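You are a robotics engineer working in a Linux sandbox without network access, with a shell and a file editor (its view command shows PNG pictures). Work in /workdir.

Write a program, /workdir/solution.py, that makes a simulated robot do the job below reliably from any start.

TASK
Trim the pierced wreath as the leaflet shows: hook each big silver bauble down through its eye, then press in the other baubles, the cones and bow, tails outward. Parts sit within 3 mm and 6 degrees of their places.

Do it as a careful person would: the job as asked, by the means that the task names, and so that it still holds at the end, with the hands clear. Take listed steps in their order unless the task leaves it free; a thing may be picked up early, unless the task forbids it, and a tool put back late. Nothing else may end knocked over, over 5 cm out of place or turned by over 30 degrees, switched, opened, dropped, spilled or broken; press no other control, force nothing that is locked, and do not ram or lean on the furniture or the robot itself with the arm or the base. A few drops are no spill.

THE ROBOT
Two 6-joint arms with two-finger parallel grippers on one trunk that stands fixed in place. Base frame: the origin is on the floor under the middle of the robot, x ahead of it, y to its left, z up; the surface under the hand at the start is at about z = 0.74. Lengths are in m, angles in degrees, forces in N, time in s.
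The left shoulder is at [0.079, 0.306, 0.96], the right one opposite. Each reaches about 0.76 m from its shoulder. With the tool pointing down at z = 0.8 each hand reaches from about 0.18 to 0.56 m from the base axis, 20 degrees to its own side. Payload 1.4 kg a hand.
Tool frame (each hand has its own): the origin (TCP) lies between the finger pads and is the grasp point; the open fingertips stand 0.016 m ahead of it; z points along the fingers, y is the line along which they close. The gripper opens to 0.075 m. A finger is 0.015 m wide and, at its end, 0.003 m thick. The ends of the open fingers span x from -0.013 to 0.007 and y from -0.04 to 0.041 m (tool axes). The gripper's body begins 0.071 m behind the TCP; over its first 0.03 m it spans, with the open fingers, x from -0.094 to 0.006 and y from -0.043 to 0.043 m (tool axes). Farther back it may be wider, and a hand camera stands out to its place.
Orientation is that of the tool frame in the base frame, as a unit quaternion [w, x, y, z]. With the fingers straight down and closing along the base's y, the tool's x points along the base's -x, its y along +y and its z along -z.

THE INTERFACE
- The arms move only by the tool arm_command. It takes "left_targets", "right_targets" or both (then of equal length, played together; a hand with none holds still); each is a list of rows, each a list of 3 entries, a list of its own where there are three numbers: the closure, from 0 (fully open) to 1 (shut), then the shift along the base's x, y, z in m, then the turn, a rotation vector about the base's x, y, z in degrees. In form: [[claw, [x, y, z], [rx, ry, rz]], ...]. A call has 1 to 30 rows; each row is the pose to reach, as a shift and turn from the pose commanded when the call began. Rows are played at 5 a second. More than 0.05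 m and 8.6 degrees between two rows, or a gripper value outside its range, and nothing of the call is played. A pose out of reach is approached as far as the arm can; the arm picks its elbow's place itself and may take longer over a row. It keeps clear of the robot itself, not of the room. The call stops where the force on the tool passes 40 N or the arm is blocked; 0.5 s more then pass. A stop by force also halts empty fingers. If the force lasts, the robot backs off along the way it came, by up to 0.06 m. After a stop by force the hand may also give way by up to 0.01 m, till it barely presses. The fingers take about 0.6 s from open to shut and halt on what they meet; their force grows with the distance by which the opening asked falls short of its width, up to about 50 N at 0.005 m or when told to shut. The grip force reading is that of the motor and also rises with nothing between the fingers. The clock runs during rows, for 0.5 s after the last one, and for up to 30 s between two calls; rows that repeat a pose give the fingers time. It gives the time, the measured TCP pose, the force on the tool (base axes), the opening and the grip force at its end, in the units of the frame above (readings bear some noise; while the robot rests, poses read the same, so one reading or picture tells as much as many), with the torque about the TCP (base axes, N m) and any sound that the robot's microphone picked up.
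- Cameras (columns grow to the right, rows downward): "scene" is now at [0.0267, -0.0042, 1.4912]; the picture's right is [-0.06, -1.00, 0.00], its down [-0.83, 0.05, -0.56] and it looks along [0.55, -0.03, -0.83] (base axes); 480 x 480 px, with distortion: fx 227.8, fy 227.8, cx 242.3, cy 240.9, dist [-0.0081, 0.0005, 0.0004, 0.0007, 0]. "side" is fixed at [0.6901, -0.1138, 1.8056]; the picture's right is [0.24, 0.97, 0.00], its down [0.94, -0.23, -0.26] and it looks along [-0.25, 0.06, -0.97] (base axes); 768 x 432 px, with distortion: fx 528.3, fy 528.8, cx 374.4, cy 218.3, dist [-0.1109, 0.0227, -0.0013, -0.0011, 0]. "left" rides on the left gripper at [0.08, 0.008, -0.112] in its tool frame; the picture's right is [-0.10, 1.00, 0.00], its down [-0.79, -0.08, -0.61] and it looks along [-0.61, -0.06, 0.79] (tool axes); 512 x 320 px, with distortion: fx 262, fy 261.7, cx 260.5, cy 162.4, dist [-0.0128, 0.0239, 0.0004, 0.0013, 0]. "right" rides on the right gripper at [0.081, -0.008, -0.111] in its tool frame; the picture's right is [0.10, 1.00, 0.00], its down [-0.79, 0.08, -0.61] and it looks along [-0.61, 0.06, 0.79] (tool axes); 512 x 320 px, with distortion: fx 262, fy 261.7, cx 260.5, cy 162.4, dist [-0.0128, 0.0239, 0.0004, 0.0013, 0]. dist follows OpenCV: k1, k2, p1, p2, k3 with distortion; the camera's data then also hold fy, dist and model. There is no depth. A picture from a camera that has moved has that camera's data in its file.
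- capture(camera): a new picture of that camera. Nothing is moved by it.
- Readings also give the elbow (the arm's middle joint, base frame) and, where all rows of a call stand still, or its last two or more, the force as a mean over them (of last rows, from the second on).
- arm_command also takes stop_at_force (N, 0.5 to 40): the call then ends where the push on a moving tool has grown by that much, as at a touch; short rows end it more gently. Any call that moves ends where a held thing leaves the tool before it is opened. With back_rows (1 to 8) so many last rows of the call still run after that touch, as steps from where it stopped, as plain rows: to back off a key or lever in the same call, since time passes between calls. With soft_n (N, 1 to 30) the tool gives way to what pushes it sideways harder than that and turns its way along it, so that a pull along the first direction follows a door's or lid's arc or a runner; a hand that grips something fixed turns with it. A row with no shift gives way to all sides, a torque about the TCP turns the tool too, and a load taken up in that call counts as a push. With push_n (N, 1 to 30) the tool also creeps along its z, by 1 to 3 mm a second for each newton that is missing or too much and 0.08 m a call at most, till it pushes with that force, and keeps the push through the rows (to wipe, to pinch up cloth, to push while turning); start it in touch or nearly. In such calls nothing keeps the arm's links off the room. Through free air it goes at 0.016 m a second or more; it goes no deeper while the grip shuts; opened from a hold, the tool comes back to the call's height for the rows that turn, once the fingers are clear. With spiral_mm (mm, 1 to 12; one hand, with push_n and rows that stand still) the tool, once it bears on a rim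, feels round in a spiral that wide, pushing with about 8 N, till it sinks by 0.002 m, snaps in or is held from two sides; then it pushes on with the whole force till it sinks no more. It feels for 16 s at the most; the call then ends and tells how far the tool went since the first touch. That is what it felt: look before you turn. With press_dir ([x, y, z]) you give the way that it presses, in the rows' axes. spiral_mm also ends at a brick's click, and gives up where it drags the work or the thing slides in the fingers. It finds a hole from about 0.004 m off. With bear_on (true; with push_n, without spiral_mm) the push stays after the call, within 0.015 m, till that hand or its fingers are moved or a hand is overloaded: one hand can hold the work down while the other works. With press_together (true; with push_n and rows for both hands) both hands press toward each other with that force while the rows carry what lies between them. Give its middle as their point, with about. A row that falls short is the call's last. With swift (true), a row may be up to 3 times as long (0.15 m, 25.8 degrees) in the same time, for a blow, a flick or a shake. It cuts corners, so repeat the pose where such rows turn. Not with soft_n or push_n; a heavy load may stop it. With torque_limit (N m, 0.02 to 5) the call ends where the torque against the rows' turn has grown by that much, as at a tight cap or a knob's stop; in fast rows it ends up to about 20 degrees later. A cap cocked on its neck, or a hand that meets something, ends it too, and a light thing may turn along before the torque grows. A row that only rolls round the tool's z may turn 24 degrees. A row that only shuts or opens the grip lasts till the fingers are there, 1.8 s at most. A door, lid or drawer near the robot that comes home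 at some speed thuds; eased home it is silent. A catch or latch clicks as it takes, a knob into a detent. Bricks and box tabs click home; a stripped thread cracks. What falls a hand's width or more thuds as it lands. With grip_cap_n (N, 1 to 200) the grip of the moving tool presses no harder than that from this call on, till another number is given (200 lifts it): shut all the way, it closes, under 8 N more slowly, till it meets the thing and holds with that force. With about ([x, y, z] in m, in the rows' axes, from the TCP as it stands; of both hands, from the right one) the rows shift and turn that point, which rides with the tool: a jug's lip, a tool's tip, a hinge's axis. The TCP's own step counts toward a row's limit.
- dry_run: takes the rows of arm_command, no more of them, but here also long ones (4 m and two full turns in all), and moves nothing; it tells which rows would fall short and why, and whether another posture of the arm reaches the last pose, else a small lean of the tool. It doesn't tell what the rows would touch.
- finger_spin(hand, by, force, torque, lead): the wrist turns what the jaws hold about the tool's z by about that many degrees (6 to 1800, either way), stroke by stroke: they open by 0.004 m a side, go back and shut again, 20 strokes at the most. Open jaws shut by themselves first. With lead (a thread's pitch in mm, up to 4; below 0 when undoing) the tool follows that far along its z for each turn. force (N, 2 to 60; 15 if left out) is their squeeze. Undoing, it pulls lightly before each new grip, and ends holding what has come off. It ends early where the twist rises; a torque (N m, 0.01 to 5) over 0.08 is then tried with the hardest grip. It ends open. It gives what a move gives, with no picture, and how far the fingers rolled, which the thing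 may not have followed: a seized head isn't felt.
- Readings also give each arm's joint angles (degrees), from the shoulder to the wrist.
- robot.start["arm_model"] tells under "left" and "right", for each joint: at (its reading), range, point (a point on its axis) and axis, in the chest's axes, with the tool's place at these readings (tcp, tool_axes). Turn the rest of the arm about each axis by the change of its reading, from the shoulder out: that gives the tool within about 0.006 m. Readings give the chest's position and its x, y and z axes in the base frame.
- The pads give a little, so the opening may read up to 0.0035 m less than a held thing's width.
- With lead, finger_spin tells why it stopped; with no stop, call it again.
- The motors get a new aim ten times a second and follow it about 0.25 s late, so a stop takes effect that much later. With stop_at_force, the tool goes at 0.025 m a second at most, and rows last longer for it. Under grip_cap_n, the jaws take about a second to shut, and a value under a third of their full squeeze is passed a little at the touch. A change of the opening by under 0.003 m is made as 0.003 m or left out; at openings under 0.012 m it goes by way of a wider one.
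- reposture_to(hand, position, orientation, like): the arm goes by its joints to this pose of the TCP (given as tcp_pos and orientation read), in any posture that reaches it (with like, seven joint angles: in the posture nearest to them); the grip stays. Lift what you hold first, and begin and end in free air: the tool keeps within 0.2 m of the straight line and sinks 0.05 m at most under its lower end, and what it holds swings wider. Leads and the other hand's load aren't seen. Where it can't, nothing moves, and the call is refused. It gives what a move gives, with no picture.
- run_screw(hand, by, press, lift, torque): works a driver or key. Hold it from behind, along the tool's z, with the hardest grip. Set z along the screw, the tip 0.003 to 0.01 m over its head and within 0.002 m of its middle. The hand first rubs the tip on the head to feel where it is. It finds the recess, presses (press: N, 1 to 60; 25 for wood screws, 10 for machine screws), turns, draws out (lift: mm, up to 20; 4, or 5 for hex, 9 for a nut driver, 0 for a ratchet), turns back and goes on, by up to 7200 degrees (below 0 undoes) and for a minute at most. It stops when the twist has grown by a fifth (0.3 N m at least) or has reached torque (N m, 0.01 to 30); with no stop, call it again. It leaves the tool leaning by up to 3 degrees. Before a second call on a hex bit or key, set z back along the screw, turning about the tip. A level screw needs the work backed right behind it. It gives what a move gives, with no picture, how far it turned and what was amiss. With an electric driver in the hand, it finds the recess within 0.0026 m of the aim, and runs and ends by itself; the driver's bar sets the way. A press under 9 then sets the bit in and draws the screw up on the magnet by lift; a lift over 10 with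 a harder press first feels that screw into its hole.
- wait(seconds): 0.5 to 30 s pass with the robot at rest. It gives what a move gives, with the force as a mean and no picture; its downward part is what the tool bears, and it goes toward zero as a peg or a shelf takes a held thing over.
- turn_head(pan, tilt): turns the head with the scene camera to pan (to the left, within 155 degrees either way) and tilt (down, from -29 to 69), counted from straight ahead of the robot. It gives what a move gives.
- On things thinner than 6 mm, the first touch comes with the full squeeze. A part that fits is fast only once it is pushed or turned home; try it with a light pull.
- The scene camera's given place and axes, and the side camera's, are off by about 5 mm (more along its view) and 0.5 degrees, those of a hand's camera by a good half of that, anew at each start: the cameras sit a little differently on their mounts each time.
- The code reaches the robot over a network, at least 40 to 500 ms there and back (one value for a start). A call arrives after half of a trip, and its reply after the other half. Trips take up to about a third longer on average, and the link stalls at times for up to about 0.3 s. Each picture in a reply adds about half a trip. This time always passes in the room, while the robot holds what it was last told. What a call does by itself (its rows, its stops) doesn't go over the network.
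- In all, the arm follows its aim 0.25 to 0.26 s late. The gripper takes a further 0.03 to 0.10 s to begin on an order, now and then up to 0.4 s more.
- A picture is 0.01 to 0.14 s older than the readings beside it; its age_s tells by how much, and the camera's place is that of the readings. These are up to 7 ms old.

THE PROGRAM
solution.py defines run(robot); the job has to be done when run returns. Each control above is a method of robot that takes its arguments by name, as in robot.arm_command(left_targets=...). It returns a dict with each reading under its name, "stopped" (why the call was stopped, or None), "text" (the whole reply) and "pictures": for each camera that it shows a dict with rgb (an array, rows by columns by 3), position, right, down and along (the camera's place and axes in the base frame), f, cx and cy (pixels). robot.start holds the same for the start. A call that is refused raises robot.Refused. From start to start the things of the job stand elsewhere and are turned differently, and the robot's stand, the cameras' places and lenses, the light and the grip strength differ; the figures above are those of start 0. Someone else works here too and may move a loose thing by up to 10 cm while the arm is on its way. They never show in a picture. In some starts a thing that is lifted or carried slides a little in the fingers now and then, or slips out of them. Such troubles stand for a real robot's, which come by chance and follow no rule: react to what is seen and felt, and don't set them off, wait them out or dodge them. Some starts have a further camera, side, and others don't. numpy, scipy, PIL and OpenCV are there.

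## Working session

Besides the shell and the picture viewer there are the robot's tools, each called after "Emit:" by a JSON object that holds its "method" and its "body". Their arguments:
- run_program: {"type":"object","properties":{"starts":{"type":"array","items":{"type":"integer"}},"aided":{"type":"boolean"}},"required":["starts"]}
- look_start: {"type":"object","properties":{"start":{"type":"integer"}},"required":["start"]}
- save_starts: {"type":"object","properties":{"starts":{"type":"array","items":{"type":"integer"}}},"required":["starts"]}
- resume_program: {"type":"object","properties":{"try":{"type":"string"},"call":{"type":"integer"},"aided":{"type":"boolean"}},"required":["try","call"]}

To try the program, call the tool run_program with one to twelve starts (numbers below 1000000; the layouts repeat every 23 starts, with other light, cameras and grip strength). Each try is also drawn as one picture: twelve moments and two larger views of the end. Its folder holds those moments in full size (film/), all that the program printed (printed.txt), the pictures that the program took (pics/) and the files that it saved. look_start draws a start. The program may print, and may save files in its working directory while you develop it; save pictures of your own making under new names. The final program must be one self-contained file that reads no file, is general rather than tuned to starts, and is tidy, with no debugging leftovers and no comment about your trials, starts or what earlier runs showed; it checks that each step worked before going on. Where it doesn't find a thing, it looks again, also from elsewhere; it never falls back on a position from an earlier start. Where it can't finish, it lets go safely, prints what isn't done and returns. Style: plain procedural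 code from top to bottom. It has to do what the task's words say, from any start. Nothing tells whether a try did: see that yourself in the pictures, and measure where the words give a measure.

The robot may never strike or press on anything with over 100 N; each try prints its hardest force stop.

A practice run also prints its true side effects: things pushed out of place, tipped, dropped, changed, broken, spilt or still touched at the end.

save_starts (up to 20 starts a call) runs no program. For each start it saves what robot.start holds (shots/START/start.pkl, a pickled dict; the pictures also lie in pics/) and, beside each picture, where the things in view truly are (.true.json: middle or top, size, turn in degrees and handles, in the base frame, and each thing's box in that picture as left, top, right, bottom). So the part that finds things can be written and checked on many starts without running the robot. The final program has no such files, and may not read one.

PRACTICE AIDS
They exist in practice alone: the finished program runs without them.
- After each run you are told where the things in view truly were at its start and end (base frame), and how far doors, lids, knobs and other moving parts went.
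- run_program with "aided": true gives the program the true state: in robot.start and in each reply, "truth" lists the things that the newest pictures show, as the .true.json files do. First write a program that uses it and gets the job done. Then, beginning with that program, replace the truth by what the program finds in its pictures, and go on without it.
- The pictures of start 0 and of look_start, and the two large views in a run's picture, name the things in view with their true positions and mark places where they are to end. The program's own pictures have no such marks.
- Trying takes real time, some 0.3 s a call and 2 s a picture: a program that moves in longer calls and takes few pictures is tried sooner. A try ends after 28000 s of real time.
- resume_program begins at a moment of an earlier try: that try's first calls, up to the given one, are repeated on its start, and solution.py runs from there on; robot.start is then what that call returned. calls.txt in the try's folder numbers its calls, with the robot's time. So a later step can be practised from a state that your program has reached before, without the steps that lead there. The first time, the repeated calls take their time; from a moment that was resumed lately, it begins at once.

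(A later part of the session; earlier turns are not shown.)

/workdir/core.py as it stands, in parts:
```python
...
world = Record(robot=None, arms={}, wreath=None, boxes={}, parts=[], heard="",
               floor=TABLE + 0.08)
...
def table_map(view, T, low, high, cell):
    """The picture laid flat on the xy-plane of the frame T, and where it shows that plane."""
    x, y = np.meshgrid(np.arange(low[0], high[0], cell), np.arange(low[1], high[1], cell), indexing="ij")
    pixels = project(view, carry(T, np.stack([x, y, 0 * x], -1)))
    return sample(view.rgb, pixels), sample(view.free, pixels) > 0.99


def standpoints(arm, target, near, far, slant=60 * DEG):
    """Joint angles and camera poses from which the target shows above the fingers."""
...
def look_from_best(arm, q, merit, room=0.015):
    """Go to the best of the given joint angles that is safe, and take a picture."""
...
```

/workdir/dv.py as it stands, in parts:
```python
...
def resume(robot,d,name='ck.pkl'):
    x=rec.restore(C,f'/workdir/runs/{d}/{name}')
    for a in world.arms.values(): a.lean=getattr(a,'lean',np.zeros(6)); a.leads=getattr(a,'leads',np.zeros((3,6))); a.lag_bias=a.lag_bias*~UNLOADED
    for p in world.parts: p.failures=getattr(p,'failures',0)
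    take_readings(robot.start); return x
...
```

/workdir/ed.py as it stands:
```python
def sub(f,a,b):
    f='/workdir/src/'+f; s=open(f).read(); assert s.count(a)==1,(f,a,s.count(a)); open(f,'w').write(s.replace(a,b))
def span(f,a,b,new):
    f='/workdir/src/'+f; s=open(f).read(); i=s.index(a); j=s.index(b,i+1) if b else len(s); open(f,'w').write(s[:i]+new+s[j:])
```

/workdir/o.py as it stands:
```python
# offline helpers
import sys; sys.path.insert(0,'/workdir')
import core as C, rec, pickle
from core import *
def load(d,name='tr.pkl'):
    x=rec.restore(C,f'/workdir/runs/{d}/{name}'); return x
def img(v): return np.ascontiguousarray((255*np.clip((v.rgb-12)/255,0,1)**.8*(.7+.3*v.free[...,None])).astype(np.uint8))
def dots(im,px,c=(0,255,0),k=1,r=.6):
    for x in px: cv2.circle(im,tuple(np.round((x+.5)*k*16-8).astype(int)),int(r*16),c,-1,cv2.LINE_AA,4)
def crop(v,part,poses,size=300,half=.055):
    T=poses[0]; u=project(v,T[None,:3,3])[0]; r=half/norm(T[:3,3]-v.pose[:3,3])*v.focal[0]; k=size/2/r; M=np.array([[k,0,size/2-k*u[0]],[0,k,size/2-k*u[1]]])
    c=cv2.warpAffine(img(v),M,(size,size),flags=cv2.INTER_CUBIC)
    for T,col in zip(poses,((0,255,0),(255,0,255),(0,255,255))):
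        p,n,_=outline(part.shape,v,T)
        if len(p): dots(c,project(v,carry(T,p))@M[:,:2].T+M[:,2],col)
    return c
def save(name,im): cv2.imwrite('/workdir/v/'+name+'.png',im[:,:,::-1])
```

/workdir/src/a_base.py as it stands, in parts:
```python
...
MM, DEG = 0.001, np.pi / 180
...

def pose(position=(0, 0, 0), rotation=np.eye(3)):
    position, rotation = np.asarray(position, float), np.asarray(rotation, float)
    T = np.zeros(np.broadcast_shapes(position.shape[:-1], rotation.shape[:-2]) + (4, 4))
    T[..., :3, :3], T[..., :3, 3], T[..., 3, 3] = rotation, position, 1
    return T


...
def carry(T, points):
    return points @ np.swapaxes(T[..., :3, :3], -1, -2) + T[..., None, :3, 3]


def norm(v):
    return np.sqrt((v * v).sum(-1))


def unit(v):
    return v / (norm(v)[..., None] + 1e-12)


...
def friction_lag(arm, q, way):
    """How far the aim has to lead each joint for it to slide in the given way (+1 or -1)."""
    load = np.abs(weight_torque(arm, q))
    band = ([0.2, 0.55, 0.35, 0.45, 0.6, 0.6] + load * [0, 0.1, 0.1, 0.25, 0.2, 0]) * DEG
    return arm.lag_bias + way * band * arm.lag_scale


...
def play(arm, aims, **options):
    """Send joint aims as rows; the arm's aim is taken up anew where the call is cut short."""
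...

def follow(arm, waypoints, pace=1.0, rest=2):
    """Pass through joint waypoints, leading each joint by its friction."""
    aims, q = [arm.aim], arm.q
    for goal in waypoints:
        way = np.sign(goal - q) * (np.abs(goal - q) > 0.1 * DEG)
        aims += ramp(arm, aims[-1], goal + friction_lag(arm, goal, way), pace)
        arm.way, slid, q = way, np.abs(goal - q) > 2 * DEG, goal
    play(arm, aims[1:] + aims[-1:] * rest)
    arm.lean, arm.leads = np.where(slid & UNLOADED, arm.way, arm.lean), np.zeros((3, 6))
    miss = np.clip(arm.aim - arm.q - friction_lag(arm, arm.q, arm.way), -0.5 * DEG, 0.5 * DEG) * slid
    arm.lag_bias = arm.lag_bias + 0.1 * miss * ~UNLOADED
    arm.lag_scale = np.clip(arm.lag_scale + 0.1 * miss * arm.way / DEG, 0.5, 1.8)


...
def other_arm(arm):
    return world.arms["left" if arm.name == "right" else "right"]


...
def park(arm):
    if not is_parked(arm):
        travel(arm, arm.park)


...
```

Emit:
{"method": "resume_program", "body": {"try": "023_start10", "call": 184, "aided": true}}

```text
start 10: the program ran to its end; ended at 478 s after 49 calls; force stops 0; side effects: none; picture: runs/028_start10/film.png
truly, at the start (base frame, m): pierced wreath middle [0.417, -0.063, 0.756], turned -90.0 degrees; big eyed bauble middle [0.296, 0.26, 0.786], turned -149.0 degrees; big eyed bauble middle [0.371, 0.26, 0.786], turned -149.0 degrees; big eyed bauble middle [0.446, 0.26, 0.786], turned -149.0 degrees; beaded wreath hook middle [0.546, 0.141, 0.744], turned -157.0 degrees; capless red bauble middle [0.33, -0.448, 0.758], turned 75.0 degrees; capless gold bauble middle [0.275, -0.185, 0.758], turned -66.0 degrees; beaded wreath hook middle [0.248, 0.147, 0.744], turned 88.0 degrees; capless red bauble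 middle [0.342, -0.316, 0.782], turned -90.0 degrees; capless gold bauble middle [0.342, -0.388, 0.782], turned -90.0 degrees; beaded wreath hook middle [0.416, 0.325, 0.744], turned -105.0 degrees; capless red bauble middle [0.404, -0.316, 0.782], turned -90.0 degrees; capless gold bauble middle [0.61, -0.351, 0.758], turned 12.0 degrees; stemmed pine cone middle [0.521, -0.471, 0.753], turned -102.0 degrees; stemmed pine cone middle [0.432, -0.488, 0.753], turned 72.0 degrees; velvet bow middle [0.51, -0.352, 0.77], turned -90.0 degrees
truly, at the end (base frame, m): pierced wreath middle [0.417, -0.062, 0.756], turned -90.0 degrees; big eyed bauble middle [0.372, 0.039, 0.788], turned 109.0 degrees; big eyed bauble middle [0.372, -0.164, 0.788], turned 71.0 degrees; big eyed bauble middle [0.528, -0.068, 0.789], turned -176.0 degrees; beaded wreath hook middle [0.546, 0.141, 0.744], turned -157.0 degrees; capless red bauble middle [0.33, -0.448, 0.758], turned 75.0 degrees; capless gold bauble middle [0.275, -0.185, 0.758], turned -66.0 degrees; beaded wreath hook middle [0.248, 0.147, 0.744], turned 88.0 degrees; capless red bauble middle [0.342, -0.316, 0.782], turned -90.0 degrees; capless gold bauble middle [0.342, -0.388, 0.782], turned -90.0 degrees; beaded wreath hook middle [0.416, 0.325, 0.744], turned -105.0 degrees; capless red bauble middle [0.404, -0.316, 0.782], turned -90.0 degrees; capless gold bauble middle [0.61, -0.351, 0.758], turned 12.0 degrees; stemmed pine cone middle [0.521, -0.471, 0.753], turned -102.0 degrees; stemmed pine cone middle [0.432, -0.488, 0.753], turned 72.0 degrees; velvet bow middle [0.51, -0.352, 0.77], turned -90.0 degrees
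-2.81 -3.58]
      n 217 daim [ 14.27  -0.39  18.83 -14.07  19.76  16.35] dq [ 13.81   0.05  18.15 -14.13  18.7   15.84] lag [ 0.41  0.71  0.34 -0.2   0.95  0.58] d [ 41.61 170.05 -71.6 ]
      n 219 daim [ 10.06  -2.68   4.48  -4.57 -57.9  -60.32] dq [  9.89  -3.28   4.52  -4.47 -55.59 -58.82] lag [ 0.58  1.3   0.3  -0.3  -1.37 -0.91] d [-16.57 -24.73  14.53]
  examine hook [540.61 152.48 744.04] z [-0.38  0.93 -0.  ] [67. 33. 11.] [89. 34. 15.] ('TRUE', [0.546, 0.141, 0.744], -157.0, 90)
[[ 0.93 -0.   -0.38  0.54]
 [ 0.38 -0.    0.93  0.15]
 [-0.   -1.   -0.    0.74]
 [ 0.    0.    0.    1.  ]]
      n 221 daim [ 65.74 -61.75  15.88  52.71  31.    22.49] dq [ 65.74 -60.1   15.85  51.46  29.07  20.81] lag [ 0.58 -0.35  0.33  0.94  0.57  0.76] d [-338.22  366.65  249.39]
      n 222 daim [ 20.66  61.65 -58.95  14.47  29.79  51.56] dq [ 20.64  60.53 -57.3   12.76  28.2   50.5 ] lag [ 0.16  1.29 -1.03  0.62  0.56  0.58] d [ -57.16  267.84 -143.95]
      n 224 daim [ -7.57  17.78 -36.09  39.52  38.35  88.52] dq [ -7.07  18.92 -37.92  40.29  38.03  88.4 ] lag [-0.35  0.15  0.79 -0.15  0.89  0.69] d [-8.67 32.54  6.91]
  examine hook [263.7  143.81 744.07] z [ 1.   -0.05 -0.01] [75. 32. 15.] [84. 34. 18.] ('TRUE', [0.248, 0.147, 0.744], 88.0, 90)
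[[-0.05 -0.    1.    0.26]
 [-1.    0.   -0.05  0.14]
 [-0.   -1.   -0.    0.74]
 [ 0.    0.    0.    1.  ]]
      n 226 daim [  5.1    1.96  21.79 -87.98 -31.39 -25.12] dq [  4.29   2.11  20.83 -86.25 -29.58 -23.71] lag [ 0.47  0.01  1.76 -1.88 -0.92 -0.72] d [118.58 142.62  10.9 ]
      n 228 daim [   1.75   -8.21   -1.31   30.67  -36.59 -192.1 ] dq [   2.05   -9.97   -0.54   31.57  -37.02 -192.39] lag [ 0.17  1.76  0.99 -2.77 -0.49 -0.42] d [-18.47 -41.34  37.61]
      n 229 daim [0. 0. 0. 0. 0. 0.] dq [-0.03  0.53  0.34 -1.67 -0.02  0.05] lag [ 0.2   1.24  0.65 -1.11 -0.48 -0.47] d [ 0.97  2.19 -3.56]
  examine hook [401.05 326.17 743.54] z [-0.97  0.25  0.  ] [49. 13. 15.] [62. 18. 16.] ('TRUE', [0.416, 0.325, 0.744], -105.0, 90)
[[ 0.25 -0.   -0.97  0.4 ]
 [ 0.97 -0.    0.25  0.33]
 [-0.   -1.    0.    0.74]
 [ 0.    0.    0.    1.  ]]
      n 231 daim [-105.71  -65.55   37.43   50.5    27.72   93.51] dq [-104.62  -63.35   37.2    48.1    26.02   91.25] lag [-0.89 -0.96  0.87  1.29  1.23  1.8 ] d [ -55.44 -786.57  184.62]
      n 232 daim [-17.62 -10.92   6.24   8.42   4.62  15.58] dq [-18.25 -11.13   6.33   9.01   5.31  17.  ] lag [-0.26 -0.75  0.78  0.7   0.54  0.38] d [-113.39   -4.5    11.23]
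calls 233 478.5
```

```bash
cd /workdir; sed -n '/before the grip/,/result/p' runs/028_start10/printed.txt | cut -c1-200
```

```text
  before the grip [ 0.48 -0.15  0.21 -0.07 -0.05  0.06] [68. 14.  1.] [75. 15.  1.]
      n 192 daim [ 0.1   2.94  3.5  -7.58  1.8   0.53] dq [ 0.12  3.04  3.67 -7.7   0.6   0.59] lag [ 0.42  0.72  0.6  -0.62  0.46  0.68] d [ -1.35   1.5  -26.08]
      n 193 daim [-0.42  3.8  -0.83 -2.6  -1.73 -1.65] dq [-0.05  3.51 -0.1  -2.7  -0.6  -0.28] lag [ 0.05  1.01 -0.13 -0.52 -0.67 -0.69] d [  1.49  -0.76 -18.31]
      n 194 daim [-0.05  0.21 -0.1   1.51  0.67  0.69] dq [-0.07  0.29 -0.05  0.42  0.06  0.01] lag [ 0.07  0.93 -0.18  0.56 -0.06 -0.01] d [-1.9   0.24 -2.35]
   at grip [ 0.49 -0.03  0.4   0.05 -0.24 -0.08] t=392 n=194 tool [446.72 253.66 797.39] F [-3.9  0.   1. ] gap 65.5 []
      n 195 daim [0. 0. 0. 0. 0. 0.] dq [-0.01  0.01 -0.02 -0.01  0.06  0.03] lag [ 0.08  0.92 -0.16  0.58 -0.12 -0.04] d [0.17 0.01 0.06]
   closed on 56.9 t=394 n=195 tool [446.89 253.67 797.45] F [-4.6 -0.7  1.7] gap 55.5 []
      n 196 daim [-0.08 -8.26 -3.85  9.02  0.12  0.04] dq [-0.01 -6.34 -2.68  8.8   0.02 -0.04] lag [ 0.01 -1.01 -1.34  0.79 -0.02  0.04] d [-0.87 -0.1  39.71]
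      n 197 daim [-33.83  47.58 -75.19  28.29   3.66   5.08] dq [-33.9   44.51 -73.63  27.37   2.88   4.59] lag [ 0.08  2.07 -2.89  1.72  0.76  0.53] d [  75.49 -329.48  -15.49]
  register left 0.79 [ 1.79  0.91 -0.28  0.05 -0.06  0.1 ]
      n 199 daim [103.37   3.39  32.4  -55.67 -32.48 -30.7 ] dq [102.65   2.86  31.36 -54.1  -30.77 -30.05] lag [ 0.25  0.38  1.02 -1.19 -1.25 -0.61] d [ 133.98  386.83 -106.47]
  register right 0.79 [ 0.1  -0.29  0.23 -0.01 -0.01 -0.03]
  in hand [-0.21 -0.29 -0.79 -0.42 -0.78  0.7 ] [67. 14. 30.] [79. 25. 38.] ('TRUE', [0.372, 0.039, 0.788], 109.0, 114)
      n 201 daim [ 0.93  1.03  2.49 -4.44 -0.76  0.61] dq [ 0.54  1.45  0.26 -2.22 -0.04  0.49] lag [ 0.46  1.59 -0.54 -0.59  0.04  0.65] d [  3.87  -0.69 -12.49]
      n 202 daim [ 0.23 -1.69  0.26  0.67 -0.04 -0.65] dq [ 0.15  0.05 -0.14  0.06  0.03 -0.09] lag [ 0.54 -0.16 -0.14  0.02 -0.03  0.09] d [ 1.2   1.12 -0.38]
      n 203 daim [ 0.09  2.45 -0.14 -1.27  0.03 -0.09] dq [ 0.13  0.66  0.11 -0.8  -0.02  0.02] lag [ 0.5   1.63 -0.39 -0.45  0.02 -0.02] d [ 1.6   0.64 -5.42]
   above [-0.44 -0.06 -0.56  0.6   0.84 -0.22] t=408 n=203 tool [528.19 -74.89 803.36] F [-2.   0.8  1.9] gap 55.5 []
      n 204 daim [-0.5   0.51  0.11  0.53 -0.02  0.02] dq [-0.06  0.31  0.11 -0.09 -0.    0.01] lag [ 0.06  1.82 -0.4   0.17  0.   -0.01] d [-0.62  0.73 -3.71]
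      n 205 daim [-0.06  0.11  0.11 -0.09 -0.    0.01] dq [-0.01  0.19 -0.33  0.17 -0.06  0.  ] lag [ 0.01  1.74  0.05 -0.09  0.06 -0.  ] d [ 0.36 -0.21 -0.13]
      n 206 daim [-0.01  0.14 -0.33  0.17 -0.06  0.  ] dq [-0.01 -0.    0.03 -0.06 -0.04 -0.02] lag [ 0.01  1.89 -0.31  0.14  0.04  0.02] d [ 0.07  0.   -0.12]
   sunk [-1.34  0.22 -1.26  0.7   0.97 -0.24] stays 1.3 t=412 n=206 tool [528.01 -74.36 799.4 ] F [-8.1  5.1  2.9] gap 55.5 []
      n 207 daim [-0.01  0.76  1.51  2.39  0.98 -0.2 ] dq [-0.08 -0.02  0.29 -0.    0.2  -0.11] lag [ 0.08  2.68  0.91  2.52  0.82 -0.07] d [-0.47  0.88 -1.17]
   bears [-0.85 -0.69 -0.08  0.55  0.86 -0.28] t=414 n=207 tool [527.54 -73.48 798.24] F [-4.   2.1  5.5] gap 55.5 []
  left at [ 0.85  0.68  0.08 -0.55 -0.86  0.29]
      n 208 daim [-0.08 -2.79 -1.19 -2.44 -0.82  0.07] dq [-0.03  0.01 -0.17 -0.08 -0.2   0.08] lag [ 0.03 -0.11 -0.11  0.16  0.2  -0.08] d [ 0.52 -0.26  0.06]
      n 209 daim [0. 0. 0. 0. 0. 0.] dq [ 0.    0.   -0.    0.    0.01  0.06] lag [ 0.02 -0.11 -0.11  0.16  0.19 -0.14] d [-0.02 -0.02 -0.  ]
      n 210 daim [ 0.69 -4.13 -0.17  2.38  0.73  0.93] dq [ 0.25 -2.21 -0.03  2.16  0.18  0.16] lag [ 0.46 -2.03 -0.25  0.38  0.75  0.63] d [-2.15  1.28 18.42]
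      n 211 daim [ 0.15  3.99 -7.34  6.45 -1.77 -1.69] dq [ 0.04  1.04 -5.8   5.68 -0.15 -0.4 ] lag [ 0.58  0.93 -1.8   1.15 -0.87 -0.66] d [ 1.1  -0.33 15.85]
      n 212 daim [ 10.76 -15.37  36.95 -15.12 -12.91 128.89] dq [ 10.77 -15.62  34.7  -13.39 -12.71 127.48] lag [ 0.57  1.17  0.45 -0.58 -1.07  0.74] d [-14.    39.36  29.02]
      n 214 daim [-11.14   1.62 -16.63  14.13  35.65 -87.98] dq [-10.54   1.61 -15.81  13.81  34.69 -87.31] lag [-0.04  1.18 -0.36 -0.25 -0.11  0.07] d [-7.54 23.67 -3.9 ]
      n 215 daim [0. 0. 0. 0. 0. 0.] dq [-0.    0.03 -0.02  0.01  0.   -0.  ] lag [-0.04  1.15 -0.34 -0.26 -0.11  0.07] d [ 0.03 -0.02 -0.16]
  examine silver [528.   -79.   792.04] z [-0.05  0.01  1.  ] [127.  19.  35.] [144.  25.  44.] ('TRUE', [0.528, -0.068, 0.789], -176.0, 112)
result [ 0.21  1.45  0.63 -0.7  -2.81 -3.58]
```

```bash
cd /workdir; ls -t v | head -80 | tr '\n' ' '; ls v | grep -i -E "leaf|lf|card"
```

```text
a.png hy.png layouts.pkl fit_bow.pkl par_bow.json par_silver.json fit_silver.pkl b.png par_gold.json par_red.json fit_gold.pkl fit_red.pkl par_cone.json fit_cone.pkl par_hook.json fit_hook.pkl 
```

```bash
cd /workdir; cat > t13.py <<'EOF'
from o import *
import glob,json
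load('028_start10','ck2.pkl')
# rectify the leaflet from all pictures of this layout that show it
B=world.boxes['leaflet'][0]@pose([0,0,.06])
best=[]
for f in glob.glob('runs/0[12]*_start10/pics/*_[lr]*.json'):
    d=json.load(open(f)); p=np.array(d['position']); al=np.array(d['along'])
    v=B[:3,3]+B[:3,0]*-0.05-p
    best.append((unit(v)@al/norm(v)**.3,f))
best.sort(reverse=True); print(best[:6])
ims=[cv2.imread(f.replace('.json','.png')) for _,f in best[:4]]
cv2.imwrite('v/a.png',np.vstack([np.hstack(ims[:2]),np.hstack(ims[2:])]))
EOF
python3 t13.py
```

```text
[(np.float64(1.4063645190878888), 'runs/019_start10/pics/242_left.json'), (np.float64(1.394571087814483), 'runs/026_start10/pics/262_left.json'), (np.float64(1.3863308286282794), 'runs/028_start10/pics/256_left.json'), (np.float64(1.369610440999203), 'runs/026_start10/pics/240_left.json'), (np.float64(1.3093337175953792), 'runs/025_start10/pics/248_left.json'), (np.float64(1.3061803531455796), 'runs/025_start10/pics/271_left.json')]
```

View /workdir/v/a.png

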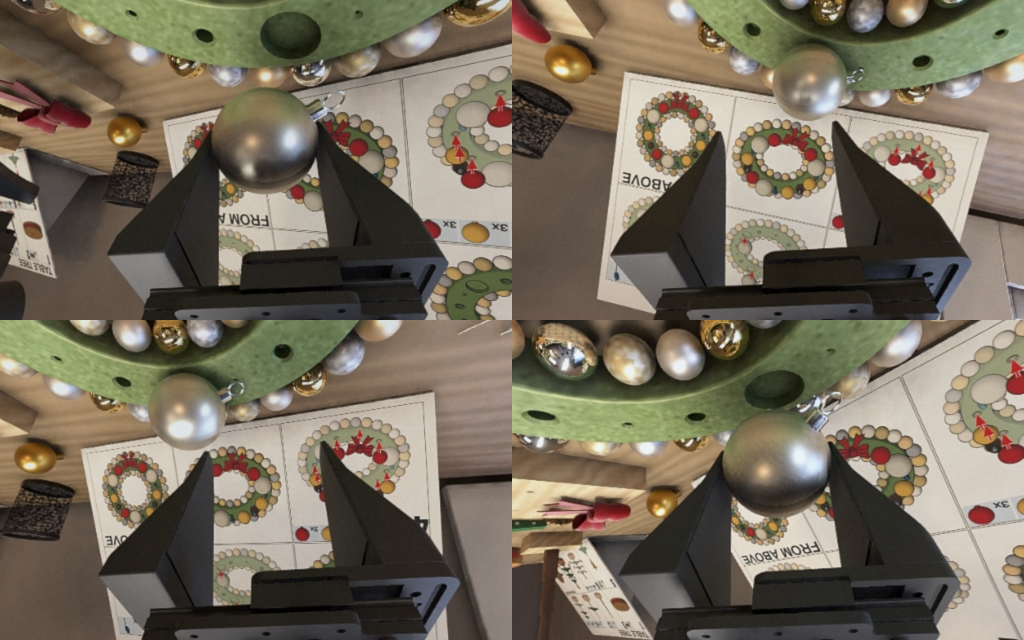

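```bash
cd /workdir; python3 - <<'EOF'
from ed import *
sub('a_base.py','''    play(arm, aims[1:] + aims[-1:] * rest)
    arm.lean,''','''    play(arm, aims[1:] + aims[-1:] * 2)
    for _ in range(2):
        if (np.abs(arm.aim - arm.q - arm.lag_bias) > friction_lag(arm, arm.q, 1.3) - arm.lag_bias + 0.3 * DEG).any():
            play(arm, aims[-1:] * 2)
    arm.lean,''')
sub('a_base.py','def follow(arm, waypoints, pace=1.0, rest=2):','def follow(arm, waypoints):')
sub('a_base.py','friction_lag(arm, goal, way), pace)','friction_lag(arm, goal, way))')
EOF
python3 build.py; cat > solution.py <<'EOF'
import sys; sys.path.insert(0,'/workdir')
from dv import *
def run(robot):
    world.robot=rec.Rec(robot); resume(robot,'028_start10','ck2.pkl')
    B=world.boxes['leaflet'][0]@pose([0,0,.06]); ims=[]
    for x,y,name in ((-.09,-.14,'right'),(-.09,0,'right'),(.03,-.14,'right'),(.03,0,'right'),(-.09,.14,'left'),(.03,.14,'left')):
        a=world.arms[name]; park(other_arm(a)); t=carry(B,np.array([[x,y,0]]))[0]
        q,cams=standpoints(a,t,.15,.3,100*DEG); s=cams[:,:3,3]-t
        v=look_from_best(a,q,-norm(s)/.03+6*unit(s)@B[:3,2])
        im,_=table_map(v,B,(x-.07,y-.085),(x+.07,y+.085),.00034); ims.append(np.clip(im[::-1,::-1,::-1]-12,0,255).astype(np.uint8)[:410,:498]); print(norm(v.pose[:3,3]-t))
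    cv2.imwrite('/workdir/v/leaflet.png',np.vstack([np.hstack([ims[5],ims[3],ims[2]]),np.hstack([ims[4],ims[1],ims[0]])]))
EOF
```

```text
(no output)
```

Emit:
{"method": "resume_program", "body": {"try": "028_start10", "call": 233}}

```text
start 10: the program ran to its end; ended at 509 s after 13 calls; force stops 0; side effects: none; picture: runs/029_start10/film.png
truly, at the start (base frame, m): pierced wreath middle [0.417, -0.063, 0.756], turned -90.0 degrees; big eyed bauble middle [0.296, 0.26, 0.786], turned -149.0 degrees; big eyed bauble middle [0.371, 0.26, 0.786], turned -149.0 degrees; big eyed bauble middle [0.446, 0.26, 0.786], turned -149.0 degrees; beaded wreath hook middle [0.546, 0.141, 0.744], turned -157.0 degrees; capless red bauble middle [0.33, -0.448, 0.758], turned 75.0 degrees; capless gold bauble middle [0.275, -0.185, 0.758], turned -66.0 degrees; beaded wreath hook middle [0.248, 0.147, 0.744], turned 88.0 degrees; capless red bauble middle [0.342, -0.316, 0.782], turned -90.0 degrees; capless gold bauble middle [0.342, -0.388, 0.782], turned -90.0 degrees; beaded wreath hook middle [0.416, 0.325, 0.744], turned -105.0 degrees; capless red bauble middle [0.404, -0.316, 0.782], turned -90.0 degrees; capless gold bauble middle [0.61, -0.351, 0.758], turned 12.0 degrees; stemmed pine cone middle [0.521, -0.471, 0.753], turned -102.0 degrees; stemmed pine cone middle [0.432, -0.488, 0.753], turned 72.0 degrees; velvet bow middle [0.51, -0.352, 0.77], turned -90.0 degrees
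truly, at the end (base frame, m): pierced wreath middle [0.417, -0.062, 0.756], turned -90.0 degrees; big eyed bauble middle [0.372, 0.039, 0.788], turned 109.0 degrees; big eyed bauble middle [0.372, -0.164, 0.788], turned 71.0 degrees; big eyed bauble middle [0.528, -0.068, 0.789], turned -176.0 degrees; beaded wreath hook middle [0.546, 0.141, 0.744], turned -157.0 degrees; capless red bauble middle [0.33, -0.448, 0.758], turned 75.0 degrees; capless gold bauble middle [0.275, -0.185, 0.758], turned -66.0 degrees; beaded wreath hook middle [0.248, 0.147, 0.744], turned 88.0 degrees; capless red bauble middle [0.342, -0.316, 0.782], turned -90.0 degrees; capless gold bauble middle [0.342, -0.388, 0.782], turned -90.0 degrees; beaded wreath hook middle [0.416, 0.325, 0.744], turned -105.0 degrees; capless red bauble middle [0.404, -0.316, 0.782], turned -90.0 degrees; capless gold bauble middle [0.61, -0.351, 0.758], turned 12.0 degrees; stemmed pine cone middle [0.521, -0.471, 0.753], turned -102.0 degrees; stemmed pine cone middle [0.432, -0.488, 0.753], turned 72.0 degrees; velvet bow middle [0.51, -0.352, 0.77], turned -90.0 degrees
      n 234 daim [ 68.45  63.42 -31.65 -57.58   5.93   6.32] dq [ 68.38  61.87 -30.3  -55.68   5.88   5.88] lag [-0.16  0.79 -0.57 -1.19  0.61  0.68] d [ 436.19  338.61 -192.64]
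0.1830970425082826
      n 236 daim [  6.36  -6.45  18.62 -21.38 -26.43 -52.77] dq [  5.9   -3.94  17.27 -21.32 -25.18 -51.59] lag [ 0.3  -1.72  0.78 -1.25 -0.64 -0.5 ] d [ -2.51  23.3  -12.74]
0.17116037524421776
      n 238 daim [ -4.76   0.3   -8.68  -4.3   16.99 120.19] dq [ -3.95  -2.81  -8.69  -4.37  15.51 119.02] lag [-0.51  1.39  0.8  -1.18  0.84  0.67] d [ 71.44 -48.74 124.18]
0.1650669403954037
      n 240 daim [15.39  8.57 -4.89  3.7  -9.84 35.  ] dq [14.68  9.02 -4.85  3.37 -8.08 34.98] lag [ 0.2   0.94  0.76 -0.85 -0.93  0.69] d [-28.53 141.72 -47.61]
0.1585697004651567
      n 242 daim [ -85.43  -65.89   26.56   79.6    13.31 -110.03] dq [ -84.99  -64.27   26.62   77.98   11.89 -108.6 ] lag [-0.24 -0.68  0.7   0.77  0.5  -0.74] d [-476.58 -454.58  129.2 ]
      n 243 daim [ -79.37   65.03  -11.55 -103.64   -8.01   -5.13] dq [ -79.04   63.99  -10.2  -102.21   -7.1    -4.15] lag [-0.12  0.88 -1.59 -0.62 -0.47 -0.36] d [ 426.79 -471.64 -207.79]
0.15410450385139546
      n 245 daim [ -3.72   3.68 -26.33  18.71  28.52  -4.16] dq [ -3.49   3.78 -27.25  17.49  27.27  -3.9 ] lag [-0.36  0.78 -0.67  0.6   0.77 -0.62] d [ 70.07   9.39 102.87]
0.14996479421279965
```

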